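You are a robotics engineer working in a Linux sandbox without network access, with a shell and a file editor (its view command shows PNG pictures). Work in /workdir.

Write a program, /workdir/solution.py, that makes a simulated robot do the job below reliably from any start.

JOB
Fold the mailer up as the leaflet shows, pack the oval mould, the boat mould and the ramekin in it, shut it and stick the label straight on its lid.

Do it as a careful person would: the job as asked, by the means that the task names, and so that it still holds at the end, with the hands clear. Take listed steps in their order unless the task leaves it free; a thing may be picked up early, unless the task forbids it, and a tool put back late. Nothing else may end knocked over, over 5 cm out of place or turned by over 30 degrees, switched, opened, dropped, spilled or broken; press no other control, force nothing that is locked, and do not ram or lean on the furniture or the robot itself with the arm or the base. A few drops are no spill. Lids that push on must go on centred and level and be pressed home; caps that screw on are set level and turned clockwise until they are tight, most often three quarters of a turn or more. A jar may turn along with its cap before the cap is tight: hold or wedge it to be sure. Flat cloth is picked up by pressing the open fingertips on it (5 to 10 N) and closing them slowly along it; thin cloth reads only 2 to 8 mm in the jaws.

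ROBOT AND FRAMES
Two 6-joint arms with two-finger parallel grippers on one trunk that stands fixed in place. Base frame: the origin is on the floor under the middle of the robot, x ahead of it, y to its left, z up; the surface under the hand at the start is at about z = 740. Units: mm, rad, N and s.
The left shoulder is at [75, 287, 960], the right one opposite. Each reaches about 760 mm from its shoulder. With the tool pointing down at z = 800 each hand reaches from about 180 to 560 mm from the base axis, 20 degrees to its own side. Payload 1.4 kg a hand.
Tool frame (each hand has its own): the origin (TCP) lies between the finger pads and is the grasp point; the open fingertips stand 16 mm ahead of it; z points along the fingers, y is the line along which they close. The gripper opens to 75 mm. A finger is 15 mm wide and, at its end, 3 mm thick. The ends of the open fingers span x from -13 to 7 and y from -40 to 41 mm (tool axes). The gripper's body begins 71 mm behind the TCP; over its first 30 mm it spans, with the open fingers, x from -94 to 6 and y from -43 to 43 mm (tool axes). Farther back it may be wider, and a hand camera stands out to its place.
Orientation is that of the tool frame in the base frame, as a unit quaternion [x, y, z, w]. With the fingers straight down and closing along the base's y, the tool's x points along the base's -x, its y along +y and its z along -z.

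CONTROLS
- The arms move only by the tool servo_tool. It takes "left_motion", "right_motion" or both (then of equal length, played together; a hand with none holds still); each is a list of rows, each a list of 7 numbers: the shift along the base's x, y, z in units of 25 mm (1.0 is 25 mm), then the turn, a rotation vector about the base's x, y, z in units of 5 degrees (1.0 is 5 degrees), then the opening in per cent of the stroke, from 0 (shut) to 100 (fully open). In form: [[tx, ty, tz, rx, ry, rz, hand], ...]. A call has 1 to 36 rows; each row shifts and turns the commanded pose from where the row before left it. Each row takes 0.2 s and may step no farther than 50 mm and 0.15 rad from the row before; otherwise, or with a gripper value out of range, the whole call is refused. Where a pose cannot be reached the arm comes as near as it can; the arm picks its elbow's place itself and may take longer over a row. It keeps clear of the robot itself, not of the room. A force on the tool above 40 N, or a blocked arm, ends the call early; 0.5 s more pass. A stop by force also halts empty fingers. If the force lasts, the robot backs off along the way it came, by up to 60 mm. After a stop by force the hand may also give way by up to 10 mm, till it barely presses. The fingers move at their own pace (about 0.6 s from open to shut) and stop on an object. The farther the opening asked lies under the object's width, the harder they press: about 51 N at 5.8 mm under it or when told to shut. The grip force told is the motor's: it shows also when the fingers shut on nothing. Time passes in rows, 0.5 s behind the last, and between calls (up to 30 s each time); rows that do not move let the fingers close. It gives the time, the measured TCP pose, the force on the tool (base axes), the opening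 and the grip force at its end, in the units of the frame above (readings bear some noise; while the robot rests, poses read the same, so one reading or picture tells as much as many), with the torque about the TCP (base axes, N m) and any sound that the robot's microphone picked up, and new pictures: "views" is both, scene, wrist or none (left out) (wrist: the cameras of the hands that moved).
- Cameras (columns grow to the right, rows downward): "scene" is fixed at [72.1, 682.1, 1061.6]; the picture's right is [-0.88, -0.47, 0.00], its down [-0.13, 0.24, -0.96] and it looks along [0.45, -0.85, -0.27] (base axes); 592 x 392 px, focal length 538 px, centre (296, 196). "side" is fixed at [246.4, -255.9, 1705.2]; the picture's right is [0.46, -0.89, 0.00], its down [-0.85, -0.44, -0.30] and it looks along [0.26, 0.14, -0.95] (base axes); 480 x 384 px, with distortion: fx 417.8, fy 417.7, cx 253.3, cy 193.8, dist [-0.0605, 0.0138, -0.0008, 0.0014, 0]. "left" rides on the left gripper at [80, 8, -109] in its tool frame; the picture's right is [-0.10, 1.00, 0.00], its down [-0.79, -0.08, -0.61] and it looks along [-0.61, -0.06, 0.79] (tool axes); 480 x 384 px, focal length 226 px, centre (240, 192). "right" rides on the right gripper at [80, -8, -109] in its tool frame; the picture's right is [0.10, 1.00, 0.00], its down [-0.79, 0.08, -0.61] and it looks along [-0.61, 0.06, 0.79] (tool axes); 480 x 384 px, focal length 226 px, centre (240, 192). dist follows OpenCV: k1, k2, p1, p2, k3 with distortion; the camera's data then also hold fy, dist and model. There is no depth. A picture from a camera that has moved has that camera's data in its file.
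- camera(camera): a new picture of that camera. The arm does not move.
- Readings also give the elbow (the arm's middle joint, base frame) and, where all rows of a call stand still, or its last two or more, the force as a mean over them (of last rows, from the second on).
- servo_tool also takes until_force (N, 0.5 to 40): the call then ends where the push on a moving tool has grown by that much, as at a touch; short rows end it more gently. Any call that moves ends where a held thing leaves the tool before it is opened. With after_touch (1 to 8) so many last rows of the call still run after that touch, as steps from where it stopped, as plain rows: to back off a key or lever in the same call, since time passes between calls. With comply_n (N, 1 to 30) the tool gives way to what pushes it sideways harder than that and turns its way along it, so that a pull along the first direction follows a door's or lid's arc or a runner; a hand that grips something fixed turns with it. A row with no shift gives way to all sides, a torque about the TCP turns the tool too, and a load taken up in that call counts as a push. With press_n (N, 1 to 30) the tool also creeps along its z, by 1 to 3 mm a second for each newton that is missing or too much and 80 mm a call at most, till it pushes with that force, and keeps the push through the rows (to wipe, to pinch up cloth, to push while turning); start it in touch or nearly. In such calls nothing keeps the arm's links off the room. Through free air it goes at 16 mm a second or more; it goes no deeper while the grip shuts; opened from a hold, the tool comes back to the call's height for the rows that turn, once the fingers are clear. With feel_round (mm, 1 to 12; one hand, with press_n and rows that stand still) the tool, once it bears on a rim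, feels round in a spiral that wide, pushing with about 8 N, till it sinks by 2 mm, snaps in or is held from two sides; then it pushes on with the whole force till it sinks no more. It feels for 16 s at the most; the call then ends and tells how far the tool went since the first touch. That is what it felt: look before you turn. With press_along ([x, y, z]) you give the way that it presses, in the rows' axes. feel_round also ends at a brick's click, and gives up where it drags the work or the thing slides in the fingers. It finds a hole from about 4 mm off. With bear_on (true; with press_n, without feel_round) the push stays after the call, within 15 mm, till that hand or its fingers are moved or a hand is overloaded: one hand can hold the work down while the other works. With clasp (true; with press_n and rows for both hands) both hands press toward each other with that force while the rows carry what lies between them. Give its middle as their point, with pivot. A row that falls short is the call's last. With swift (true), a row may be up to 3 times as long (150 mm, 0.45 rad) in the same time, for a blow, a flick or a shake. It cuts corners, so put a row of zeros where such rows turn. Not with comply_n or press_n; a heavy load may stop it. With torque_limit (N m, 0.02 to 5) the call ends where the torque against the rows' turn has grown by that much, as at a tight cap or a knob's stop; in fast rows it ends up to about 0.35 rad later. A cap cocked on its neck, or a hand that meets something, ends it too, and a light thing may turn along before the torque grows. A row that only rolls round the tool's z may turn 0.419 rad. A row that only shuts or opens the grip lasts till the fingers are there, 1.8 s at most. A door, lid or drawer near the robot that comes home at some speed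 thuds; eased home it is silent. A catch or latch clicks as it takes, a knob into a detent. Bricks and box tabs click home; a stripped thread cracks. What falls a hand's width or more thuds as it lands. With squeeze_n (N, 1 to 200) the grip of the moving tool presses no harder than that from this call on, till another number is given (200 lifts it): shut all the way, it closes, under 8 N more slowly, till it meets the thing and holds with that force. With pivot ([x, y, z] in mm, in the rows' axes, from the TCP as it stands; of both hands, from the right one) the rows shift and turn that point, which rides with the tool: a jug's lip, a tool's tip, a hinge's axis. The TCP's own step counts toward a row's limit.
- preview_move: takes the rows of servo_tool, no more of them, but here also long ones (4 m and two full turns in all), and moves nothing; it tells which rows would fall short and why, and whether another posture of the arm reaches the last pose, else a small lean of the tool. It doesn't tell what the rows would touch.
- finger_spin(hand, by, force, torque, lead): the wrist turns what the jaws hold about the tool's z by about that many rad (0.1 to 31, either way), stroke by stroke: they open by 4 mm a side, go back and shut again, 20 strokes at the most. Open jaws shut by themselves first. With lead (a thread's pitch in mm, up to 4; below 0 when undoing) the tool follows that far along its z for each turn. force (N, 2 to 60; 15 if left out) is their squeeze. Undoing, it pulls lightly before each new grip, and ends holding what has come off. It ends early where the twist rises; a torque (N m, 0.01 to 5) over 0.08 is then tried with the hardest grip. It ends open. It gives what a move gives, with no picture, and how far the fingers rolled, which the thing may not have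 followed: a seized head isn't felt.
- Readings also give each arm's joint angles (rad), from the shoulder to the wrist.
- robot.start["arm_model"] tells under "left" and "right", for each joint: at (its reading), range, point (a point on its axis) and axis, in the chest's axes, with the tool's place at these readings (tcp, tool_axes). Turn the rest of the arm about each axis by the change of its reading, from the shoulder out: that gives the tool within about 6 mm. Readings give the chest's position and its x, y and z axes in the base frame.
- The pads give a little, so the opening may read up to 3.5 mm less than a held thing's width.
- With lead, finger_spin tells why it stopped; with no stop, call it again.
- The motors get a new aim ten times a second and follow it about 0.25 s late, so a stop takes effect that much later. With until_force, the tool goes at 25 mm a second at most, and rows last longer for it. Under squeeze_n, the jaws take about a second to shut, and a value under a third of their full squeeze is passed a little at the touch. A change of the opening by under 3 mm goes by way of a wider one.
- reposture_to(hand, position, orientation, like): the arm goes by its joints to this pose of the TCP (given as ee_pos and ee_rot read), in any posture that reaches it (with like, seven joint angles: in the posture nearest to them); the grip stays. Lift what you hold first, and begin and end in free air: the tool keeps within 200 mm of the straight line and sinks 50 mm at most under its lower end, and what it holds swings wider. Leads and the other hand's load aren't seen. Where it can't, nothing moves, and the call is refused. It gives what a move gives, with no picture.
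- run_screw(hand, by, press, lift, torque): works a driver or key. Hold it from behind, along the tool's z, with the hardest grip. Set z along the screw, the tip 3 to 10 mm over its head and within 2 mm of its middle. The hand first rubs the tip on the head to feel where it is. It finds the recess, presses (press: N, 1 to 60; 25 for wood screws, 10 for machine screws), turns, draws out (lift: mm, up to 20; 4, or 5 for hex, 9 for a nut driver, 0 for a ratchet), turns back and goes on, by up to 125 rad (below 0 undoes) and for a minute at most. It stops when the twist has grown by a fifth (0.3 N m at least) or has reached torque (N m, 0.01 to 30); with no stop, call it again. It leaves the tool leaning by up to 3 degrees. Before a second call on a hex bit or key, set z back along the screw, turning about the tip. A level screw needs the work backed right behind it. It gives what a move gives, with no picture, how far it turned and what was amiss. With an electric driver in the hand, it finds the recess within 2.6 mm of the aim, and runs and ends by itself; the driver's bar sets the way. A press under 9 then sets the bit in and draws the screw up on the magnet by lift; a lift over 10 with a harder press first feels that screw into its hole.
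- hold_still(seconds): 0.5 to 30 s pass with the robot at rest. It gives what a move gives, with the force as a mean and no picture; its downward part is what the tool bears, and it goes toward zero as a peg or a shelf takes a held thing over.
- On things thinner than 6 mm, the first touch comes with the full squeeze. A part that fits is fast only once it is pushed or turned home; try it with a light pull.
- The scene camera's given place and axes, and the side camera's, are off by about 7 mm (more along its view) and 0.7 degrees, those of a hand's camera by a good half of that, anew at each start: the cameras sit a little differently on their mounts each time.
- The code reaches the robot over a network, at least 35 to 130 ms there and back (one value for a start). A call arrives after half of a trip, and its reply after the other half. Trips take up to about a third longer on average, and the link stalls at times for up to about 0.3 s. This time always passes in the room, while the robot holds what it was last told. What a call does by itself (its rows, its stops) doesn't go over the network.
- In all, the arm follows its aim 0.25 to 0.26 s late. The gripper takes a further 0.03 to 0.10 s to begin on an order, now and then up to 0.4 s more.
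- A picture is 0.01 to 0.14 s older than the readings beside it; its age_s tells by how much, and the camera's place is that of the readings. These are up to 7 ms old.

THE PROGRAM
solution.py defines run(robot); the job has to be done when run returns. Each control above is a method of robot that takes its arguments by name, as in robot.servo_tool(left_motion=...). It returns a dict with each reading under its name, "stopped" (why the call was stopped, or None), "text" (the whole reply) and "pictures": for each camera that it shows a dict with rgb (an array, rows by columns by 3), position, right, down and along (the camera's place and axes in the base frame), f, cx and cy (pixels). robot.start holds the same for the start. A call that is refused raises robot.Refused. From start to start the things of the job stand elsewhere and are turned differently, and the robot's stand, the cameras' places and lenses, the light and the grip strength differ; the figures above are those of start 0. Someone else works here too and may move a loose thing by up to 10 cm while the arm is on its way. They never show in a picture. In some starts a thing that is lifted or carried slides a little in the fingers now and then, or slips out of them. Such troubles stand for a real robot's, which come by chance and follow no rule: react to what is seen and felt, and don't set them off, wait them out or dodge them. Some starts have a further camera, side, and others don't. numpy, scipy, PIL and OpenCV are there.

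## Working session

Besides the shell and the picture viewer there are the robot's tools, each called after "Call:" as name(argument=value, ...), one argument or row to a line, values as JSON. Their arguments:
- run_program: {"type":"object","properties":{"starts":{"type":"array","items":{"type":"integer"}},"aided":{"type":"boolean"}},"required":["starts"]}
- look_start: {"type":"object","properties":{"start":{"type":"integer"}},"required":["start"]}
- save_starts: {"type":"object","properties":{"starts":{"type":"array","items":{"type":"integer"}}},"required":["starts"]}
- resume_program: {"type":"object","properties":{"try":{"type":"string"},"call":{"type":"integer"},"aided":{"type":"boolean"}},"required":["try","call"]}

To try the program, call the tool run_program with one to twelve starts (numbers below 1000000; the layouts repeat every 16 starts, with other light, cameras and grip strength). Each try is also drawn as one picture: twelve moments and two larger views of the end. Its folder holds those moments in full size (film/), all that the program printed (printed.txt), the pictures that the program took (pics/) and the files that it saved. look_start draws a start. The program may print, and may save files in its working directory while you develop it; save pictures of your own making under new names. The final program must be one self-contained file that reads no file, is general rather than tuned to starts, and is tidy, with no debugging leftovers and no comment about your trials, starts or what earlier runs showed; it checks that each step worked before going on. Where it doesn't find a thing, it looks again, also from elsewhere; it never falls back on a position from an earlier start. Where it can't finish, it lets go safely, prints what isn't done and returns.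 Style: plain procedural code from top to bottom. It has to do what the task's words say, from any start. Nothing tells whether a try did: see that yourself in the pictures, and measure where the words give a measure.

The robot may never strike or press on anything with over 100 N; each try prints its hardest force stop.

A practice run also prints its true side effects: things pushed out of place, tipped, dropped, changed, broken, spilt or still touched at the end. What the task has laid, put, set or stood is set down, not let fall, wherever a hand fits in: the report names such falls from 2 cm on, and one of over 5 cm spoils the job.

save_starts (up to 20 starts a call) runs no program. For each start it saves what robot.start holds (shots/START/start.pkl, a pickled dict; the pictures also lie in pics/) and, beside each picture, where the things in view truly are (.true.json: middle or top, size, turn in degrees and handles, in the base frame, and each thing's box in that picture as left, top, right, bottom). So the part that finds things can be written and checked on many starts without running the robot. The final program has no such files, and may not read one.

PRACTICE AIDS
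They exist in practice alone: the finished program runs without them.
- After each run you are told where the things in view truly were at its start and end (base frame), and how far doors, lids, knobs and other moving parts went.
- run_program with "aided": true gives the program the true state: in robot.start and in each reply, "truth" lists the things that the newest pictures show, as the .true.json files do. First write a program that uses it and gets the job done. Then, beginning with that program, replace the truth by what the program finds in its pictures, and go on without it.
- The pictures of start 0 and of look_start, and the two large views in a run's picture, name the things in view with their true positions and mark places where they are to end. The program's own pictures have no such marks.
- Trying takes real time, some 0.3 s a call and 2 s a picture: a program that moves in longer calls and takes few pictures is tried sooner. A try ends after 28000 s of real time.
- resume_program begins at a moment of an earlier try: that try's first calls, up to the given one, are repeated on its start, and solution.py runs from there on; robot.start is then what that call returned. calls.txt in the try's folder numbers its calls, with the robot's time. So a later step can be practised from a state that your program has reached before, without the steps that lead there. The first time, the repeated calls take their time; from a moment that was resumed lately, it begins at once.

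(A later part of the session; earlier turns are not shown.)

```bash
cd /workdir; cat vis.py cal.py; cat dev.py devlog.py mk.sh o.sh; cat kin.py
```

```text
import numpy as np, cv2
from kin import *
from scipy.ndimage import map_coordinates
THICK=3.0
def _half():
    wing=[(111+44*t-21.8*t*(1-t),77+48*t+21.8*t*(1-t)) for t in np.linspace(0,1,6)]
    return dict(
     outer=('base',88.2,[(-53,88.2),(-53,146.3),(-48.9,146.3),(48.9,146.3),(53,146.3),(53,88.2)],(2,5)),
     top=('outer',146.3,[(-48.9,146.3),(-48.9,153.1),(48.9,153.1),(48.9,146.3)],(1,3)),
     inner=('top',153.1,[(-48.7,153.1),(-45.8,209),(45.8,209),(48.7,153.1)],(3,)),
     fear=('front',84.8,[(-106.7,84.8),(-105.4,106.5),(-91.2,131.4),(-58,131.4),(-54.5,127),(-54,84.8)],(5,)),
     bear=('back',84.8,[(54,84.8),(54.5,127),(58,131.4),(91.2,131.4),(105.4,106.5),(106.7,84.8)],(5,)),
     wing=('lid',77,wing+[(184.8,125),(201.3,77)],(7,)))
def build():
    corner=[(237.2+22.8*np.sin(t),49.3+22.8*np.cos(t)) for t in np.linspace(0,np.pi/2,5)]
    notch=[(-108.5+12*np.cos(t),12*np.sin(t)) for t in np.linspace(-np.pi/2,np.pi/2,7)]
    P={'base':(None,None,None,[(-51.5,-88.2),(-51.5,88.2),(51.5,88.2),(51.5,-88.2)],(0,1,2,3)),
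       'front':('base',(-51.5,0),(0,1,0),[(-51.5,84.8),(-51.5,-84.8),(-108.5,-84.8),*notch,(-108.5,84.8)],(0,1,10)),
       'back':('base',(51.5,0),(0,-1,0),[(51.5,-84.8),(51.5,84.8),(109.1,84.8),(109.1,-84.8)],(0,1,2,3)),
       'lid':('back',(109.1,0),(0,-1,0),[(109.1,-77),(109.1,77),(210,77),(210,-77)],(0,1,2,3)),
       'flap':('lid',(210,0),(0,-1,0),[(210,-72.1),(210,72.1),*corner,*[(x,-y) for x,y in corner[::-1]]],(0,))}
    for tag,s in (('L',1),('R',-1)):
        for n,(par,y,poly,creases) in _half().items():
            P[n+tag]=(par+tag if par in('outer','top') else par,(0,s*y),(s,0,0),[(a,s*b) for a,b in poly],creases)
    return P
PANELS=build(); NAMES=list(PANELS); IDX={n:i for i,n in enumerate(NAMES)}
POLY=[np.array(PANELS[n][3],float) for n in NAMES]
def frames(ang):
    F=[]
    for n,(par,pt,ax,_,_) in PANELS.items():
        if par is None: F.append(np.eye(4)); continue
        R=rotv(np.array(ax)*np.radians(ang.get(n,0.))); c=np.array([*pt,THICK/2])
        F.append(F[IDX[par]]@pose(R,c-R@c))
    return np.array(F)
def samples(gap=5.0):
    out=[]
    def add(i,poly,creases,sign):
        poly=np.array(poly,float); nxt=np.roll(poly,-1,0); area=np.sum(poly[:,0]*nxt[:,1]-poly[:,1]*nxt[:,0])
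        for k,(a,b) in enumerate(zip(poly,nxt)):
            L=np.linalg.norm(b-a); n=max(1,int(L/gap)); d=(b-a)/L; nrm=np.array([d[1],-d[0]])*np.sign(area)*sign
            for t in (np.arange(n)+1)/(n+1): out.append([i,*(a+(b-a)*t),*nrm,k in creases])
    for i,n in enumerate(NAMES): add(i,POLY[i],PANELS[n][4],1)
    for s in (1,-1): add(0,[(-10.6,78.8*s),(10.6,78.8*s),(10.6,83.3*s),(-10.6,83.3*s)],(),-1)
    return np.array(out)
SAMP=samples()
MASKS=[]
for poly in POLY:
    m=np.zeros((800,800),np.uint8); cv2.fillPoly(m,[np.int32(np.round((poly+400)*16))],1,shift=4); MASKS.append(m)
MASKS=np.array(MASKS)
FOC,CEN=225.7,np.array([239.5,191.5])
def proj(C,P):
    Q=(P-C[:3,3])@C[:3,:3]; return Q[...,:2]/np.maximum(Q[...,2:],1)*FOC+CEN
def rays(C,u): return np.c_[(u-CEN)/FOC,np.ones(len(u))]@C[:3,:3].T
def cast(F,o,d):
    """distance along rays d from o to each panel's mid-plane (inf where it misses)"""
    out=np.full((len(F),len(d)),np.inf)
    for i,T in enumerate(F):
        oo=(o-T[:3,3])@T[:3,:3]; dd=d@T[:3,:3]; t=(THICK/2-oo[2])/np.where(np.abs(dd[:,2])<1e-9,1e-9,dd[:,2])
        p=np.clip(np.round(oo[:2]+dd[:,:2]*t[:,None])+400,0,799).astype(int)
        out[i]=np.where((t>0)&(MASKS[i,p[:,1],p[:,0]]>0),t,np.inf)
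    return out
def hand_hulls(w):
    f=np.array([[6,0,17],[6,3,17],[-6,0,17],[-6,3,17],[6,26,-62],[6,0,-62],[-70,0,-62],[-70,22,-62],[-50,12,-33]],float)+[0,w/2,0]
    box=lambda x0,x1,y,z0,z1: np.array([[x,b,z] for x in (x0,x1) for b in(-y,y) for z in (z0,z1)],float)
    return [f,f*[1,-1,1],box(-94,6,max(46,w/2+26),-68,-56),box(-94,6,48,-100,-62),box(-76,-12,32,-230,-100)]
def draw_hulls(mask,C,hulls,val=1):
    for H in hulls:
        Q=(H-C[:3,3])@C[:3,:3]
        near=Q[:,2]<8
        if near.all(): continue
        if near.any():
            a=Q[~near][:,None];b=Q[near][None]; t=(a[...,2]-8)/(a[...,2]-b[...,2]); Q=np.r_[Q[~near],(a+(b-a)*t[...,None]).reshape(-1,3)]
        u=np.clip(Q[:,:2]/Q[:,2:]*FOC+CEN,-3e4,3e4)
        cv2.fillConvexPoly(mask,cv2.convexHull(np.int32(u)),val)
def edge_points(F,C):
    """model edge samples that show against something that is not card"""
    i=SAMP[:,0].astype(int); T=F[i]; o=C[:3,3]
    up=np.einsum('ij,ij->i',o-T[:,:3,3],T[:,:3,2])>THICK/2
    loc=np.c_[SAMP[:,1:3],up*THICK]; P=np.einsum('ijk,ik->ij',T[:,:3,:3],loc)+T[:,:3,3]
    N=np.einsum('ijk,ik->ij',T[:,:3,:2],SAMP[:,3:5]); u=proj(C,P); t=proj(C,P+np.cross(T[:,:3,2],N))-u
    t/=np.linalg.norm(t,axis=1)[:,None]+1e-9; n=np.c_[-t[:,1],t[:,0]]; across=((proj(C,P+N)-u)*n).sum(1); n*=np.sign(across)[:,None]
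    depth=(P-o)@C[:3,2]
    hit=cast(F,o,rays(C,u)); hit[i,np.arange(len(i))]=np.inf
    seen=(hit.min(0)>depth-8)&(depth>15)&(np.abs(across)*depth/FOC>0.12)
    behind=cast(F,o,rays(C,u+n*(1.5+2.5*FOC/np.maximum(depth,15))[:,None])).min(0)
    slot=np.arange(len(i))>=len(i)-10
    return i,loc,u,n,seen,np.isfinite(behind)&~slot,depth
def find_edges(f,u,n,reach):
    s=np.arange(-reach-1.5,reach+1.51,0.5); Q=u[:,None]+n[:,None]*s[None,:,None]
    V=map_coordinates(f,[Q[...,1],Q[...,0]],order=1,mode='nearest'); G=V[:,:-4]-V[:,4:]; k=G.argmax(1); g=G.max(1)
    w=np.maximum(G-0.6*g[:,None],0)*(np.abs(np.arange(G.shape[1])-k[:,None])<4)
    return (w*s[2:-2]).sum(1)/(w.sum(1)+1e-9),g
def cardness(rgb):
    a=cv2.GaussianBlur(rgb.astype(np.float32),(0,0),0.7); return a[...,0]-0.7*a[...,1]
def rob(r,c): return np.sign(r)*c*np.sqrt(np.log1p((r/c)**2))
def solve(f,x,n=3,eps=1e-3):
    for _ in range(n):
        r=f(x); J=np.array([(f(x+eps*e)-r)/eps for e in np.eye(len(x))]).T
        x=x-np.linalg.solve(J.T@J+1e-9*np.eye(len(x)),J.T@r)
    return x
from core import *
from vis import *
MOUNT={'left':pose(rotv([-0.496,-0.5479,1.6017]),[80.12,7.89,-108.47]),'right':pose(rotv([-0.5337,-0.4839,1.4153]),[79.84,-7.92,-109.5])}
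FINGER=np.array([[5,26.6,-61],[5,21.3,-42],[5,12.2,-22],[5,6,-3],[5.5,2.9,16],[5.5,0.1,16],[-3.5,-0.2,16],[-10.7,-1.1,5],[-45.8,1.2,-33]])
FLAT=frames({})
def nudge(T,x): return T@pose(rotv(np.radians(x[:3])),x[3:6])
def planar(x,y,a): return pose(rotv([0,0,np.radians(a)]),[x,y,TABLE])
def heading(B): return np.degrees(np.arctan2(B[1,0],B[0,0]))
def arm_hulls(h):
    T,P,A=fk(h,joints(h)); cube=np.array([[a,b,c] for a in(-1,1) for b in(-1,1) for c in(-1,1)],float)
    out=[at(T,H) for H in hand_hulls(S['r'][h+'_width'])]+[at(T,np.r_[cube*16+[88,0,-118],cube*6+[-20,0,-118]])]
    return out+[np.r_[P[2]+cube*38,P[3]+cube*38],np.r_[P[3]+cube*35,P[4]+cube*35,P[4]*1.9-P[5]*0.9+cube*30]]
def view_of(h,pic):
    M=S[h].get('mount',MOUNT[h]); C=true_pose(h)@M
    own=np.zeros((384,480),np.uint8); draw_hulls(own,M,hand_hulls(S['r'][h+'_width']))
    mask=cv2.dilate(own,np.ones((9,9) if 'mount' in S[h] else (25,25))); mask[:4]=mask[-4:]=1; mask[:,:4]=mask[:,-4:]=1
    other=np.zeros_like(own); draw_hulls(other,C,arm_hulls(OTHER[h])); mask|=cv2.dilate(other,np.ones((9,9)))
    return dict(h=h,rgb=pic['rgb'],f=cardness(pic['rgb']),mask=mask,q=S[h]['q']+sag(h,S[h]['q']),C=C,width=S['r'][h+'_width'])
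def look(robot,h):
    r=robot.camera(camera=h); return view_of(h,r['pictures'][h])
def colours(rgb):
    a=cv2.GaussianBlur(rgb.astype(np.float32),(0,0),0.8)+3
    grey=np.median(a[345:380,170:310].reshape(-1,3),0); a=a*(grey.mean()/grey*[0.98,0.98,1.04])**0.7
    total=a.sum(2); rg=(a[...,0]-a[...,1])/total; gb=(a[...,1]-a[...,2])/total
    return (rg>0.04)&(gb>0.035)&(gb<rg*2.2)&(total>70),(rg<-0.04)&(gb>0)
def fit_mount(h,views):
    t=np.concatenate([k+(np.arange(n)+1)/(n+1) for k,n in enumerate([4,4,4,5,3,3,3,5])]); k=t.astype(int)
    D=FINGER[k+1]-FINGER[k]; P=FINGER[k]+D*(t-k)[:,None]+[0,37.45,0]
    P=np.r_[P,P*[1,-1,1]]; D=np.r_[D,-D*[1,-1,1]]; M=MOUNT[h]
    d=proj(M,P+D*0.01)-proj(M,P); n=np.c_[-d[:,1],d[:,0]]/np.linalg.norm(d,axis=1)[:,None]
    fs=[cv2.GaussianBlur(v['rgb'].astype(np.float32),(0,0),0.6)@np.float32([0.7,1,-0.7]) for v in views if v['width']>73]
    g=np.arange(-11,11.1,1.); ts=np.stack(np.meshgrid(g,g,g[::2]),-1).reshape(-1,3)
    Q=((P-M[:3,3])@M[:3,:3])[None]-ts[:,None]; U=Q[...,:2]/Q[...,2:]*FOC+CEN; score=0
    for f in fs:
        f=np.log(np.maximum(cv2.GaussianBlur(f,(0,0),0.8),0)+10); s=lambda U:map_coordinates(f,[U[...,1],U[...,0]],order=1)
        score=score+np.clip(s(U+2*n)-s(U-2*n),0,0.5).sum(1)
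    x=np.r_[0,0,0,ts[score.argmax()]]
    for reach in (4,3,2,2,2):
        u=proj(nudge(M,x),P); found=[find_edges(-f,u,n,reach) for f in fs]
        off=np.array([o for o,_ in found]); w=np.array([g>12 for _,g in found])/np.sqrt(1+(off/(reach/4))**2)/np.sqrt(len(fs))
        x=solve(lambda x:np.r_[((((proj(nudge(M,x),P)-u)*n).sum(1)-off)*w).ravel(),x*[2,2,2,.2,.2,.2]],x,1)
    return nudge(M,x)
def blank_distance():
    m=MASKS.max(0); m=cv2.morphologyEx(m,cv2.MORPH_CLOSE,np.ones((5,5)))
    return cv2.distanceTransform(1-m,cv2.DIST_L2,5)-cv2.distanceTransform(m,cv2.DIST_L2,5)
BLANK=blank_distance()
def blank_gap(p): return map_coordinates(BLANK,[p[...,1]+400,p[...,0]+400],order=1,mode='nearest')
def on_plane(C,u,z):
    d=rays(C,u); return C[:3,3]+d*((z-C[2,3])/np.minimum(d[:,2],-0.05))[:,None]
def card_contour(v):
    """pixels where the largest patch of card borders on the green table, and pixels within that patch"""
    card,green=colours(v['rgb']); card=cv2.morphologyEx(np.uint8(card&(v['mask']==0)),cv2.MORPH_OPEN,np.ones((5,5)))
    n,lab,stats,_=cv2.connectedComponentsWithStats(card)
    if n<2 or stats[1:,4].max()<1500: return None
    card=np.uint8(np.isin(lab,1+np.flatnonzero(stats[1:,4]>0.15*stats[1:,4].max())))
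    edge=(card>cv2.erode(card,np.ones((3,3))))&(cv2.dilate(np.uint8(green),np.ones((7,7)))>0)&(cv2.dilate(v['mask'],np.ones((5,5)))==0)
    pick=lambda m,n:np.argwhere(m)[:,::-1][::max(1,int(m.sum())//n)].astype(float)
    return pick(edge,150),pick(card>0,60)
def find_blank(v):
    """the flat blank's pose, searched for over the whole table"""
    found=card_contour(v)
    if found is None or len(found[0])<40: return None
    edge,inside=found; E=on_plane(v['C'],edge,TABLE+THICK)[:,:2]; I=on_plane(v['C'],inside,TABLE+THICK)[:,:2]
    g=np.stack(np.meshgrid(np.arange(200,600,12.),np.arange(-300,230,12.)),-1).reshape(-1,1,2); best=[]
    for a in np.arange(-60,61,6.):
        R=planar(0,0,a)[:2,:2]; cost=np.minimum(np.abs(blank_gap((E[::2]-g)@R)),25).mean(1)+np.clip(blank_gap((I-g)@R),0,25).mean(1)
        best.append((cost.min(),*g[cost.argmin(),0],a))
    fits=[rough_fit(v,planar(*b[1:]),edge) for b in sorted(best)[:4]]
    cost,C=min(fits,key=lambda f:f[0])
    return C if cost<1.5 else None
def rough_fit(v,B,edge,scales=(12,8,6,4,3,2,2)):
    C=inv(B)@v['C']; x=np.zeros(6)
    def gaps(x):
        Cx=nudge(C,x); P=on_plane(Cx,edge,THICK); return blank_gap(P)*FOC/np.linalg.norm(P-Cx[:3,3],axis=1)
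    for c in scales:
        for _ in range(2):
            w=1/np.sqrt(1+(gaps(x)/c)**2); x=solve(lambda x:np.r_[gaps(x)*w,x*np.repeat([0.5,0.06],3)*c],x,1,0.05)
    return np.median(np.abs(gaps(x))),nudge(C,x)
def match_edges(v,F,C,reach):
    i,loc,u,n,seen,oncard,_=edge_points(F,C); k=np.clip(np.int32(u),0,[479,383])
    ok=np.flatnonzero(seen&~oncard&(v['mask'][k[:,1],k[:,0]]==0))
    off,g=find_edges(v['f'],u[ok],n[ok],reach); good=g>6; k=ok[good]
    return i[k],loc[k],u[k]+n[k]*off[good,None],n[k],len(ok)
def edge_gaps(F,C,m):
    T=F[m[0]]; return ((proj(C,np.einsum('ijk,ik->ij',T[:,:3,:3],m[1])+T[:,:3,3])-m[2])*m[3]).sum(1)
def fine_fit(v,C):
    for reach in (5,4,3,2,2):
        m=match_edges(v,FLAT,C,reach); w=1/np.sqrt(1+(edge_gaps(FLAT,C,m)/(reach/4))**2)
        C=nudge(C,solve(lambda x:np.r_[edge_gaps(FLAT,nudge(C,x),m)*w,x*0.1],np.zeros(6),1))
    good=np.abs(edge_gaps(FLAT,C,m))<0.8
    return C,tuple(a[good] for a in m[:4]),good.sum()/max(m[4],1)
def fit_arms(views,B):
    """joint offsets, camera leans and the blank's pose that explain all views together"""
    def unpack(x): return {h:(np.radians(x[3+12*k:9+12*k]),nudge(S[h]['mount'],x[9+12*k:15+12*k])) for k,h in enumerate(HANDS)},planar(*x[:3])
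    def cost(x,pixels):
        arms,B=unpack(x); out=[]
        for v in views:
            off,M=arms[v['h']]; T=fk(v['h'],v['q']+off)[0]; C=inv(B)@T@M
            if pixels: out.append(edge_gaps(FLAT,C,v['match'])*3/np.sqrt(len(v['match'][0])))
            out.append(np.r_[at(inv(C),[0,0,0])-at(inv(v['seen']),[0,0,0]),logr(C[:3,:3].T@v['seen'][:3,:3])*150]*(0.15 if pixels else 0.5))
            out.append((T[:3,3]-fk(v['h'],v['q'])[0][:3,3])/25)
        return np.concatenate(out+[x[3:]/np.tile([2,4,4,5,3,4,.3,.3,.3,.6,.6,.6],2)])
    x=np.r_[B[0,3],B[1,3],heading(B),np.zeros(24)]
    x=solve(lambda x:cost(x,True),solve(lambda x:cost(x,False),x,3),2)
    arms,B=unpack(x)
    for v in views: v['rms']=np.sqrt(np.mean(edge_gaps(FLAT,inv(B)@fk(v['h'],v['q']+arms[v['h']][0])[0]@arms[v['h']][1],v['match'])**2))
    return arms,B
def gaze(h,az,tilt,roll,target,dist):
    """tool pose whose camera has the target in the free part of its picture"""
    T=tool(az,tilt,roll,[0,0,0]); C=T@MOUNT[h]; d=C[:3,:3]@[0,-0.36,0.93]
    return shifted(T,np.array(target)-d*dist-C[:3,3])
def rest(h): return tool(-20*SIDE[h],15,0,[330,230*SIDE[h],930])
def measure_blank(v,B=None):
    C=None
    if B is not None:
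        found=card_contour(v)
        if found is not None and len(found[0])>30:
            cost,C=rough_fit(v,B,found[0]); C=C if cost<1.5 else None
    C=find_blank(v) if C is None else C
    if C is None: return False
    v['seen'],v['match'],share=fine_fit(v,C); v['share']=share
    return share>0.45 and len(v['match'][0])>50
def flatten(B): return planar(B[0,3],B[1,3],heading(B))
def calibrate(robot):
    views=[]; every=[]; B=None
    for y in (150,60,240):
        play(robot,{h:track(h,[tool(-15*SIDE[h],12,0,[350,SIDE[h]*max(y,120)+(y<100)*-70,960])],grip=75,step=40,still=2) for h in HANDS})
        for h in HANDS:
            v=look(robot,h); every.append(v)
            if measure_blank(v): views.append(v)
        if views: break
    if not views: return False
    for h in HANDS: S[h]['mount']=fit_mount(h,[v for v in every if v['h']==h])
    arms,B=fit_arms(views,flatten(views[0]['C']@inv(views[0]['seen'])))
    for h in HANDS: S[h]['off']=arms[h][0]; S[h]['aim']=true_pose(h)
    for h in HANDS:
        s=SIDE[h]; az=np.degrees(np.arctan2(B[1,3]-300*s,B[0,3]-60)); o=OTHER[h]
        for k,(da,tilt,roll,y,dist) in enumerate([(0,30,0,30,260),(-25,40,-65,60,230),(-20,20,20,70,240),(25,25,50,0,250)]):
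            T=gaze(h,az+da*s,tilt,roll*s,at(B,[20,y*s,0]),dist)
            T=shifted(T,[0,0,max(0,TABLE+75-at(T,TIP)[2])])
            if ik(h,T,joints(h))[1]>3: print('skip',h,k); continue
            tracks={h:track(h,[T],step=40,rstep=0.13,still=2)}
            if k==0: tracks[o]=track(o,[shifted(rest(o),[0,-60*s+B[1,3]/2,0])],step=40,rstep=0.13)
            play(robot,tracks); v=look(robot,h); every.append(v)
            if measure_blank(v,B): views.append(v)
    for h in HANDS: S[h]['mount']=fit_mount(h,[v for v in every if v['h']==h])
    arms,B=fit_arms(views,B)
    for h in HANDS: S[h]['off'],S[h]['mount']=arms[h]; S[h]['aim']=true_pose(h)
    S['box']=B
    print('cal',len(every),[(v['h'][0],len(v['match'][0]),round(float(v['share']),2),round(float(v['rms']),1)) for v in views],B[:2,3].round(1),round(heading(B),1),*[np.degrees(S[h]['off']).round(1) for h in HANDS])
    return True
import sys,pickle,os,builtins,time,traceback
import numpy as np, devlog, core
np.set_printoptions(precision=1,suppress=True,linewidth=200)
R=[None]; SEEN={}
def short(n): return n[7:].replace('left ','L').replace('right ','R').replace('front ear','fear').replace('back ear','bear').replace(' wall','').replace('wall ','').replace('lid wing','wing').replace('tuck ','')
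def truth():
    t=R[0].last.get('truth') or []
    return ' '.join(f"{short(a['name'])}={a['now']:.0f}" for a in sorted(t,key=lambda a:short(a['name'])) if 'now' in a and abs(SEEN.get(a['name'],0)-a['now'])>1.5 and not SEEN.update({a['name']:a['now']}))+' '+' '.join(f"@{a['centre']} {a['yaw']+90:.0f} t{a['tilt']}" for a in t if a['name']=='mailer')
def P(*a): print(*a,truth())
def mark(name):
    pickle.dump((R[0].n,core.S),open(f'mark_{name}.pkl','wb')); print('MARK',name)
def launch(robot,fn,resume=None):
    robot=devlog.Proxy(robot); R[0]=robot; f=open('out.txt','w'); t0=time.time()
    builtins.print=lambda *a,**k:(f.write(' '.join(map(str,(robot.n,)+a))+'\n'),f.flush())
    for m in list(sys.modules.values()):
        if getattr(m,'__file__','') and str(m.__file__).startswith('/workdir/') and hasattr(m,'mark'): m.mark=mark; m.note=P
    if resume:
        robot.n,s=pickle.load(open(resume,'rb')); core.S.update(s)
    else: core.begin(robot.start)
    try: fn(robot)
    except Exception: print(traceback.format_exc())
    mark('end'); print('END real',round(time.time()-t0),'cpu',round(time.process_time()),'sim',robot.last.get('time_s'))
import pickle, copy
class Proxy:
    def __init__(s,robot,state=None):
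        s._r=robot; s.start=robot.start; s.Refused=robot.Refused; s._f=open('log.pkl','wb'); s.n=0; s.known={}; s.tag=''; s.last=robot.start
        s._dump('start',{},robot.start)
    def _dump(s,name,kw,r):
        s.known.update({a['name']:a for a in r.get('truth') or []})
        pickle.dump(dict(n=s.n,name=name,kw=kw,r=r,tag=s.tag),s._f); s._f.flush()
    def __getattr__(s,name):
        f=getattr(s._r,name)
        def call(**kw):
            r=f(**kw); s.n+=1; s._dump(name,kw,r); s.last=r; return r
        return call
def load(path):
    out=[]
    with open(path+'/log.pkl','rb') as f:
        while True:
            try: out.append(pickle.load(f))
            except EOFError: return out
#!/bin/bash
# usage: mk.sh module func [run mark]   -> writes stub; prints call number for resume
RES=None
if [ -n "$3" ]; then RES="'/workdir/runs/$3/mark_$4.pkl'"; python3 -c "import pickle;print('resume call',pickle.load(open($RES,'rb'))[0])"; fi
cat > /workdir/solution.py <<EE
import sys,os
os.environ['OPENBLAS_NUM_THREADS']='1'
sys.path.insert(0,'/workdir')
import dev,$1
def run(robot): dev.launch(robot,$1.$2,$RES)
EE
#!/bin/bash
# print out.txt of the newest run(s)
n=${1:-$(ls /workdir/runs | tail -1 | cut -c1-3)}
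for d in /workdir/runs/${n}_*; do echo "== $(basename $d)"; tail -n ${2:-60} $d/out.txt | cut -c1-260; done
import numpy as np
from scipy.spatial.transform import Rotation as Rot
SIDE={'left':1,'right':-1}
LO=np.array([-2.583,-1.535,0.035,-1.535,0.035,-2.059]); HI=np.array([3.019,2.059,3.054,1.535,3.106,2.059])
Q0=np.array([0,0,np.pi/2,0,np.pi/2,0])
def rotv(v):
    a=np.sqrt(v[0]*v[0]+v[1]*v[1]+v[2]*v[2])
    if a<1e-12: return np.eye(3)
    x,y,z=v[0]/a,v[1]/a,v[2]/a; K=np.array([[0,-z,y],[z,0,-x],[-y,x,0]])
    return np.eye(3)+np.sin(a)*K+(1-np.cos(a))*K@K
def logr(R): return Rot.from_matrix(R).as_rotvec()
def pose(R,p):
    T=np.eye(4);T[:3,:3]=R;T[:3,3]=p;return T
def inv(T): return pose(T[:3,:3].T,-T[:3,:3].T@T[:3,3])
def fk(h,q):
    s=SIDE[h]
    P=np.array([[60,0,919.],[80,0,960],[80,0,1224],[325,0,1284],[399,0,1284],[434.3,0,1284]])+[0,300*s,0]
    A=np.array([[0,0,-s],[0,1,0],[0,1,0],[0,1,0],[0,0,s],[-s,0,0.]])
    R=np.eye(3);t=np.zeros(3);Pw=[];Aw=[]
    for j in range(6):
        Pw.append(R@P[j]+t);Aw.append(R@A[j])
        r=rotv(A[j]*(q[j]-Q0[j])); t=t+R@(P[j]-r@P[j]); R=R@r
    T=pose(R@np.array([[0,0,1],[0,1,0],[-1,0,0.]]),R@np.array([565.3,300*s,1240])+t)
    return T,np.array(Pw),np.array(Aw)
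def jac(T,P,A): return np.vstack([np.cross(A,T[:3,3]-P).T,A.T])
def ik(h,Tg,q=None,n=60):
    q=np.array([0.5,0.5,1.2,1.0,1.57,0.]) if q is None else np.array(q,float)
    W=np.array([1,1,1,200,200,200.])
    for i in range(n):
        T,P,A=fk(h,q); e=np.r_[Tg[:3,3]-T[:3,3],logr(Tg[:3,:3]@T[:3,:3].T)]*W
        if np.abs(e).max()<0.02: break
        J=jac(T,P,A)*W[:,None]
        d=np.linalg.solve(J.T@J+100*np.eye(6),J.T@e); d*=min(1,0.4/np.abs(d).max())
        q=np.clip(q+d,LO,HI)
    return q,np.linalg.norm(e)
def six(r,h): return np.delete(np.array(r[h+'_joint angles']),2)
def readpose(r,h): return pose(Rot.from_quat(r[h+'_ee_rot']).as_matrix(),r[h+'_ee_pos'])
def campose(c): return pose(np.column_stack([c['right'],c['down'],c['along']]),c['position'])
```

```bash
cd /workdir; cat viz.py t1.py; ./o.sh 046 70
```

```text
"""dev only: renderer and clearance checks"""
from cal import *
from scipy.spatial import ConvexHull,cKDTree
CUBE=np.array([[a,b,c] for a in(-1,1) for b in(-1,1) for c in(-1,1)],float)
def cyl(a,b,r):
    a=np.array(a,float);b=np.array(b,float);d=(b-a)/np.linalg.norm(b-a);u=np.cross(d,[0.3,0.5,0.81]);u/=np.linalg.norm(u);v=np.cross(d,u)
    c=np.array([np.cos(t)*u+np.sin(t)*v for t in np.arange(10)*np.pi/5])*r
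    return np.r_[a+c,b+c]
def boxp(x0,x1,y0,y1,z0,z1): return np.array([[x,y,z] for x in(x0,x1) for y in(y0,y1) for z in(z0,z1)],float)
SEC=[(16,-3.5,5.5,3),(-3,-18,5,6),(-22,-35.5,5,12.2),(-42,-62,5,21.3),(-52,-94,5,24),(-61,-94,5,26.6)]
def hand_parts(w,s=1):
    out={}
    for sg,n in((1,'f+'),(-1,'f-')):
        for k,(a,b) in enumerate(zip(SEC,SEC[1:])):
            out[n+str(k)]=np.array([[x,sg*(w/2+y),z] for z,x0,x1,t in(a,b) for x,y in((x0,0),(x1,0),(x1,t),(x0,t*0.5))],float)
    out['body']=boxp(-94,6,-46,46,-101,-61); out['wrist']=cyl([-44,0,-101],[-44,0,-195],30)
    out['cam']=CUBE*15+[88,8*s,-118]; out['stalk']=cyl([-20,0,-118],[80,8*s,-118],5)
    return out
def arm_parts(h,T,w,q=None):
    if q is None: q,e=ik(h,T)
    _,P,A=fk(h,q); out={k:at(T,v) for k,v in hand_parts(w,SIDE[h]).items()}
    out['j5']=cyl(P[4]-A[4]*30,P[4]+A[4]*62,32); out['l4']=cyl(P[3],P[4]+A[4]*45,28); out['j4']=cyl(P[3]-A[3]*38,P[3]+A[3]*38,32)
    out['fore']=cyl(P[2]+(P[3]-P[2])*0.1,P[3],34); out['upper']=cyl(P[1],P[2],38)
    return out
def card_parts(B,ang):
    F=frames(ang); return {n:at(B@F[i],np.r_[np.c_[POLY[i],np.zeros(len(POLY[i]))],np.c_[POLY[i],np.full(len(POLY[i]),3.)]]) for i,n in enumerate(NAMES)}
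def cloud(V,gap=3.0):
    H=ConvexHull(V,qhull_options='QJ'); out=[]
    for a,b,c in V[H.simplices]:
        n=int(max(np.linalg.norm(b-a),np.linalg.norm(c-a),np.linalg.norm(c-b))/gap)+1; i,j=np.triu_indices(n+1); u=i/n; v=(j-i)/n
        out.append(a+np.outer(u,b-a)+np.outer(v,c-a))
    return np.concatenate(out)
def gap(U,V):
    """distance between two convex point sets (negative: overlap), by separating directions"""
    v=U.mean(0)-V.mean(0); best=-1e9
    for i in range(60):
        n=np.linalg.norm(v)
        if n<1e-3: break
        w=U[(U@v).argmin()]-V[(V@v).argmax()]; best=max(best,w@v/n)
        if n-best<0.2: return best
        d=w-v; v=v+d*np.clip(-(v@d)/(d@d+1e-12),0,1)
    if best>0: return best
    E=np.r_[ConvexHull(U,qhull_options='QJ').equations[:,:3],-ConvexHull(V,qhull_options='QJ').equations[:,:3],DIRS]
    return max(best,((V@E.T).min(0)-(U@E.T).max(0)).max())
DIRS=np.random.default_rng(0).normal(size=(400,3)); DIRS/=np.linalg.norm(DIRS,axis=1)[:,None]
def gaps(A_,B_,lim=12):
    out={}
    for a,U in A_.items():
        for b,V in B_.items():
            if np.any(U.min(0)-V.max(0)>lim) or np.any(V.min(0)-U.max(0)>lim): continue
            g=gap(U,V); k=(a[:2] if a[0]=='f' and a[1] in '+-' else a,b[:2] if b[0]=='f' and b[1] in '+-' else b)
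            if g<lim: out[k]=min(out.get(k,99),g)
    return ' '.join(f'{a}/{b}={g:.0f}' for (a,b),g in sorted(out.items(),key=lambda x:x[1]))
def render(groups,target,az,el,scale=1.0,size=(400,330)):
    W,H=size; d=-np.array([np.cos(np.radians(el))*np.cos(np.radians(az)),np.cos(np.radians(el))*np.sin(np.radians(az)),np.sin(np.radians(el))])
    r=np.array([-np.sin(np.radians(az)),np.cos(np.radians(az)),0]); R=np.column_stack([r,np.cross(d,r),d])
    img=np.full((H,W,3),235,np.uint8); Z=np.full((H,W),1e9); ID=np.zeros((H,W),int); k=0
    for parts,col in groups:
        for n,V in parts.items():
            k+=n[-1] not in '1234' or n[0]!='f'; Q=(V-target)@R*scale+[W/2,H/2,0]; hull=ConvexHull(Q,qhull_options='QJ')
            for s,e in zip(hull.simplices,hull.equations):
                if e[2]>-0.02: continue
                m=np.zeros((H,W),np.uint8); cv2.fillConvexPoly(m,np.int32(np.round(Q[s,:2])),1); y,x=np.nonzero(m)
                z=np.clip(-(e[0]*x+e[1]*y+e[3])/e[2],Q[s,2].min(),Q[s,2].max()); ok=z<Z[y,x]; y,x=y[ok],x[ok]; Z[y,x]=z[ok]; ID[y,x]=k
                img[y,x]=np.clip(np.array(col)*(0.65+0.45*(e[:3]@[-0.35,-0.55,-0.75])),0,255)
    img[1:,1:][(ID[1:,1:]!=ID[:-1,1:])|(ID[1:,1:]!=ID[1:,:-1])]//=2
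    return img
def scene(B,ang,hands,edge=None,views=((180,20),(-90,10),(180,89)),scale=0.8,label='',only=None,size=(400,330)):
    edge=B[0,3]-90 if edge is None else edge
    g=[({'t':boxp(edge,900,-600,600,715,740)},(110,150,100)),(card_parts(B,ang),(110,170,220))]
    for h,(T,w,*q) in hands.items():
        p=arm_parts(h,T,w,*q); g.append(({k:v for k,v in p.items() if k not in('upper','fore')},(230,170,150) if h=='left' else (150,150,230)))
    im=np.hstack([render(g,B[:3,3]+[10,0,80],a,e,scale,size) for a,e in views]); cv2.putText(im,label,(4,14),0,0.45,(0,0,0),1)
    return im
def check(B,ang,hands,lim=10):
    p={h:arm_parts(h,*v) for h,v in hands.items()}; out=[]
    for h,v in hands.items():
        q,e=ik(h,v[0]); m=np.degrees(np.minimum(q-LO,HI-q))
        out.append(f"{h[0]}: q={np.degrees(q).round().astype(int)}"+(f' UNREACH {e:.0f}' if e>1 else '')+' '+gaps(p[h],card_parts(B,ang),lim)+' '+gaps({k:v for k,v in p[h].items() if k[0]!='f' or k=='fore'},{'table':boxp(200,900,-600,600,715,740),'stand':boxp(-100,130,-450,450,850,920)},20))
    if len(p)==2: out.append('LR: '+gaps(p['left'],p['right'],30))
    return ' | '.join(out)
def sym(**k):
    out={}
    for n,v in k.items():
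        if n in IDX: out[n]=v
        else: out[n+'L']=out[n+'R']=v
    return out
def sweep(B,h,items,side=0,other=None,lim=5,edge=200):
    """items: (label,key,angles)"""
    import ops
    S['box']=B; q=None
    for lab,k,ang in items:
        T,w,_=ops.kpose(h,k,side); q,e=ik(h,T,q); p=arm_parts(h,T,w,q); p.pop('upper')
        s=f"{lab}: "+(f'UNREACH {e:.0f} q={np.degrees(q).round()} ' if e>1 else '')+gaps(p,card_parts(B,ang),lim)+' '+gaps({k:v for k,v in p.items() if k[0]!='f' or k=='fore'},{'table':boxp(edge,900,-600,600,715,740),'stand':boxp(-100,130,-450,450,850,920)},15)
        if other is not None:
            To,wo,_=ops.kpose(OTHER[h],other); s+=' LR '+gaps(p,arm_parts(OTHER[h],To,wo),25)
        print(s)
from steps import *
import viz
B=planar(400,-19,-2); S['box']=B
base=dict(front=90,back=93,lid=0,fearL=-42,fearR=-42,bearL=-36,bearR=-36)
def fk_(e,f):
    k=earkey(-1,e); k[:3]=f(e); return k
for nm,f in dict(a=lambda e:(ramp(e,[0,90,135],[25,30,22]),ramp(e,[0,90,135],[10,20,10]),0),b=lambda e:(ramp(e,[0,90,135],[20,10,0]),ramp(e,[0,60],[20,30]),90),c=lambda e:(ramp(e,[0,90,135],[20,10,5]),ramp(e,[0,60,155],[20,35,25]),80)).items():
  print(nm)
  viz.sweep(B,L,[(e,fk_(e,f),{**base,'fearL':max(e,-42)}) for e in(-62,-40,0,45,70,90,120,140,155)],other=GRIP,lim=9)
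== 046_start11
76 grip [-53.7  47.   30.4] 2.1 Lbear=-36 Lfear=-42 Ltop=2 Rfear=-42 back=93 front=91 @[421.0, -21.0, 742.0] -4 t0
80 at [91.6 87.5 21.9] Rbear=-36 @[377.0, -7.0, 742.0] 1 t0
81 ear 90 [19.1 90.8 25.8] [25.7 92.6 31.6] Lbear=75 @[375.0, -7.0, 743.0] 2 t2
82 ear 165 [42.7 53.5 26.4] [45.  71.9 24.3] Lbear=127 back=73 @[378.0, -10.0, 742.0] 0 t1
83 off front=89.6 back~73.2 lid~? Lbear=67 @[379.0, -9.0, 743.0] 1 t1
84 at [-90.7  91.4  25.5] Rbear=-31 @[378.0, -9.0, 743.0] 1 t1
85 ear 90 [-15.5  90.8  25.5] [-22.1  93.   23.2] Lfear=89 @[379.0, -9.0, 743.0] 1 t1
86 ear 155 [-30.8  54.7  25.5] [-35.7  53.3  25.3] Lfear=164 @[378.0, -8.0, 743.0] 2 t1
87 off front=89.2 back~73.9 lid~? Lfear=86 front=89 @[377.0, -8.0, 743.0] 2 t1
87 MARK earsL
92 grip [-50.   48.5  31.1] 2.4 back=76 @[378.0, -8.0, 742.0] 2 t0
96 at [88.6 88.8 20.5] Rbear=-27 @[378.0, -7.0, 742.0] 2 t0
97 ear 90 [19.1 90.8 25.8] [25.9 91.5 31. ] Rbear=77 front=93 @[375.0, -7.0, 743.0] 2 t2
98 ear 165 [42.7 53.5 26.4] [46.3 61.7 27.6] Rbear=145 back=67 front=91 @[379.0, -4.0, 742.0] 3 t0
99 off front=90.6 back~67.2 lid~? Rbear=76 @[379.0, -4.0, 742.0] 3 t0
101 nudge [ 63.5  55.2 148. ] front=90.6 back=91.1 lid=-3.4 back=91 lid=-3 @[379.0, -5.0, 742.0] 3 t0
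104 at [-89.6  88.2  26.9]  @[379.0, -5.0, 742.0] 2 t0
105 ear 90 [-15.5  90.8  25.5] [-23.3  94.5  22.8] Rfear=84 @[381.0, -3.0, 742.0] 3 t0
106 ear 155 [-30.8  54.7  25.5] [-31.3  57.2  25.3] Rfear=164 @[380.0, -3.0, 742.0] 2 t1
107 off front=91.6 back~90.7 lid~-3.4 Rfear=87 @[380.0, -3.0, 742.0] 2 t1
107 MARK ears
109 rolled front=90.4 back=87.5 lid~-3.4 Louter=14 back=88 @[380.0, -4.0, 772.0] 2 t18
110 under [ -1.7 174.2  70.2] Rinner=4 Router=7 @[380.0, -3.0, 771.0] 2 t18
111 60 [ -4.8 145.8  92.5] front=92.5 back~87.1 lid~-3.4 Louter=2 Rbear=81 Rinner=6 Router=54 front=92 @[379.0, -7.0, 744.0] 2 t2
112 side [ -7.3  95.6 103.6] front=92.6 back~87.1 lid~-3.4 Rbear=88 Rfear=89 Router=83 @[379.0, -4.0, 742.0] 2 t1
113 over [-8.  39.  61.1] [-5.6 35.3 64.4] Rbear=90 Rinner=29 Router=90 back=81 @[379.0, -4.0, 742.0] 2 t0
113 MARK overright
114 tuck 60 [ 2.2 56.3 25.7] 33.3 [] Rinner=76 @[380.0, -4.0, 741.0] 3 t0
115 STOP stopped in row 8 (right hand): the held thing left the tool; the comma
116 tuck 90 [ 3.4 78.  20.6] 10.1 [] Rinner=109 front=91 @[380.0, -4.0, 742.0] 3 t0
117 drag [ 4.2 82.8 20.4] 8.6 []  @[380.0, -3.0, 742.0] 3 t0
118 off [] Rbear=79 Rfear=87 Rinner=62 Router=51 front=89 @[380.0, -11.0, 745.0] 1 t2
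118 MARK sideR
127 grip [-54.6  50.   26.8] 2.1 Lfear=83 Rbear=83 Router=41 back=88 front=91 @[375.0, -19.0, 742.0] 1 t0
128 rolled front=92.7 back=87.5 lid=-3.9  @[372.0, -26.0, 769.0] 1 t18
129 under [ -4.7 173.3  68.4] Linner=2 Louter=4 @[372.0, -26.0, 769.0] 1 t18
130 60 [ -5.7 144.8  91.2] front=92.7 back~87.5 lid~-3.9 Lbear=75 Lfear=88 Linner=8 Louter=50 Ltop=9 Rbear=76 @[375.0, -20.0, 744.0] 1 t1
131 side [ -8.3  94.1 104.3] front=92.7 back~87.5 lid~-3.9 Lbear=86 Linner=6 Louter=80 Ltop=7 @[375.0, -23.0, 742.0] 0 t1
132 over [-8.  39.  61.1] [-5.6 36.7 64.4] Lbear=93 Linner=30 Louter=89 Ltop=65 @[375.0, -23.0, 742.0] 0 t0
132 MARK overleft
133 tuck 60 [ 3.5 52.5 29.3] 33.2 [] Lbear=89 Linner=85 Ltop=63 @[377.0, -22.0, 742.0] 0 t0
134 tuck 90 [ 4.  72.9 24.3] 10.9 [] Linner=115 Ltop=60 @[377.0, -22.0, 742.0] 0 t0
135 drag [ 5.2 78.3 25.5] 8.5 [] Lfear=90 Linner=121 Ltop=58 @[377.0, -22.0, 742.0] 0 t0
136 off [] Lfear=87 Linner=66 Louter=50 Ltop=35 @[375.0, -17.0, 742.0] 1 t1
136 MARK sideL
136 MARK end
136 END real 258 cpu 4 sim 293.0
```

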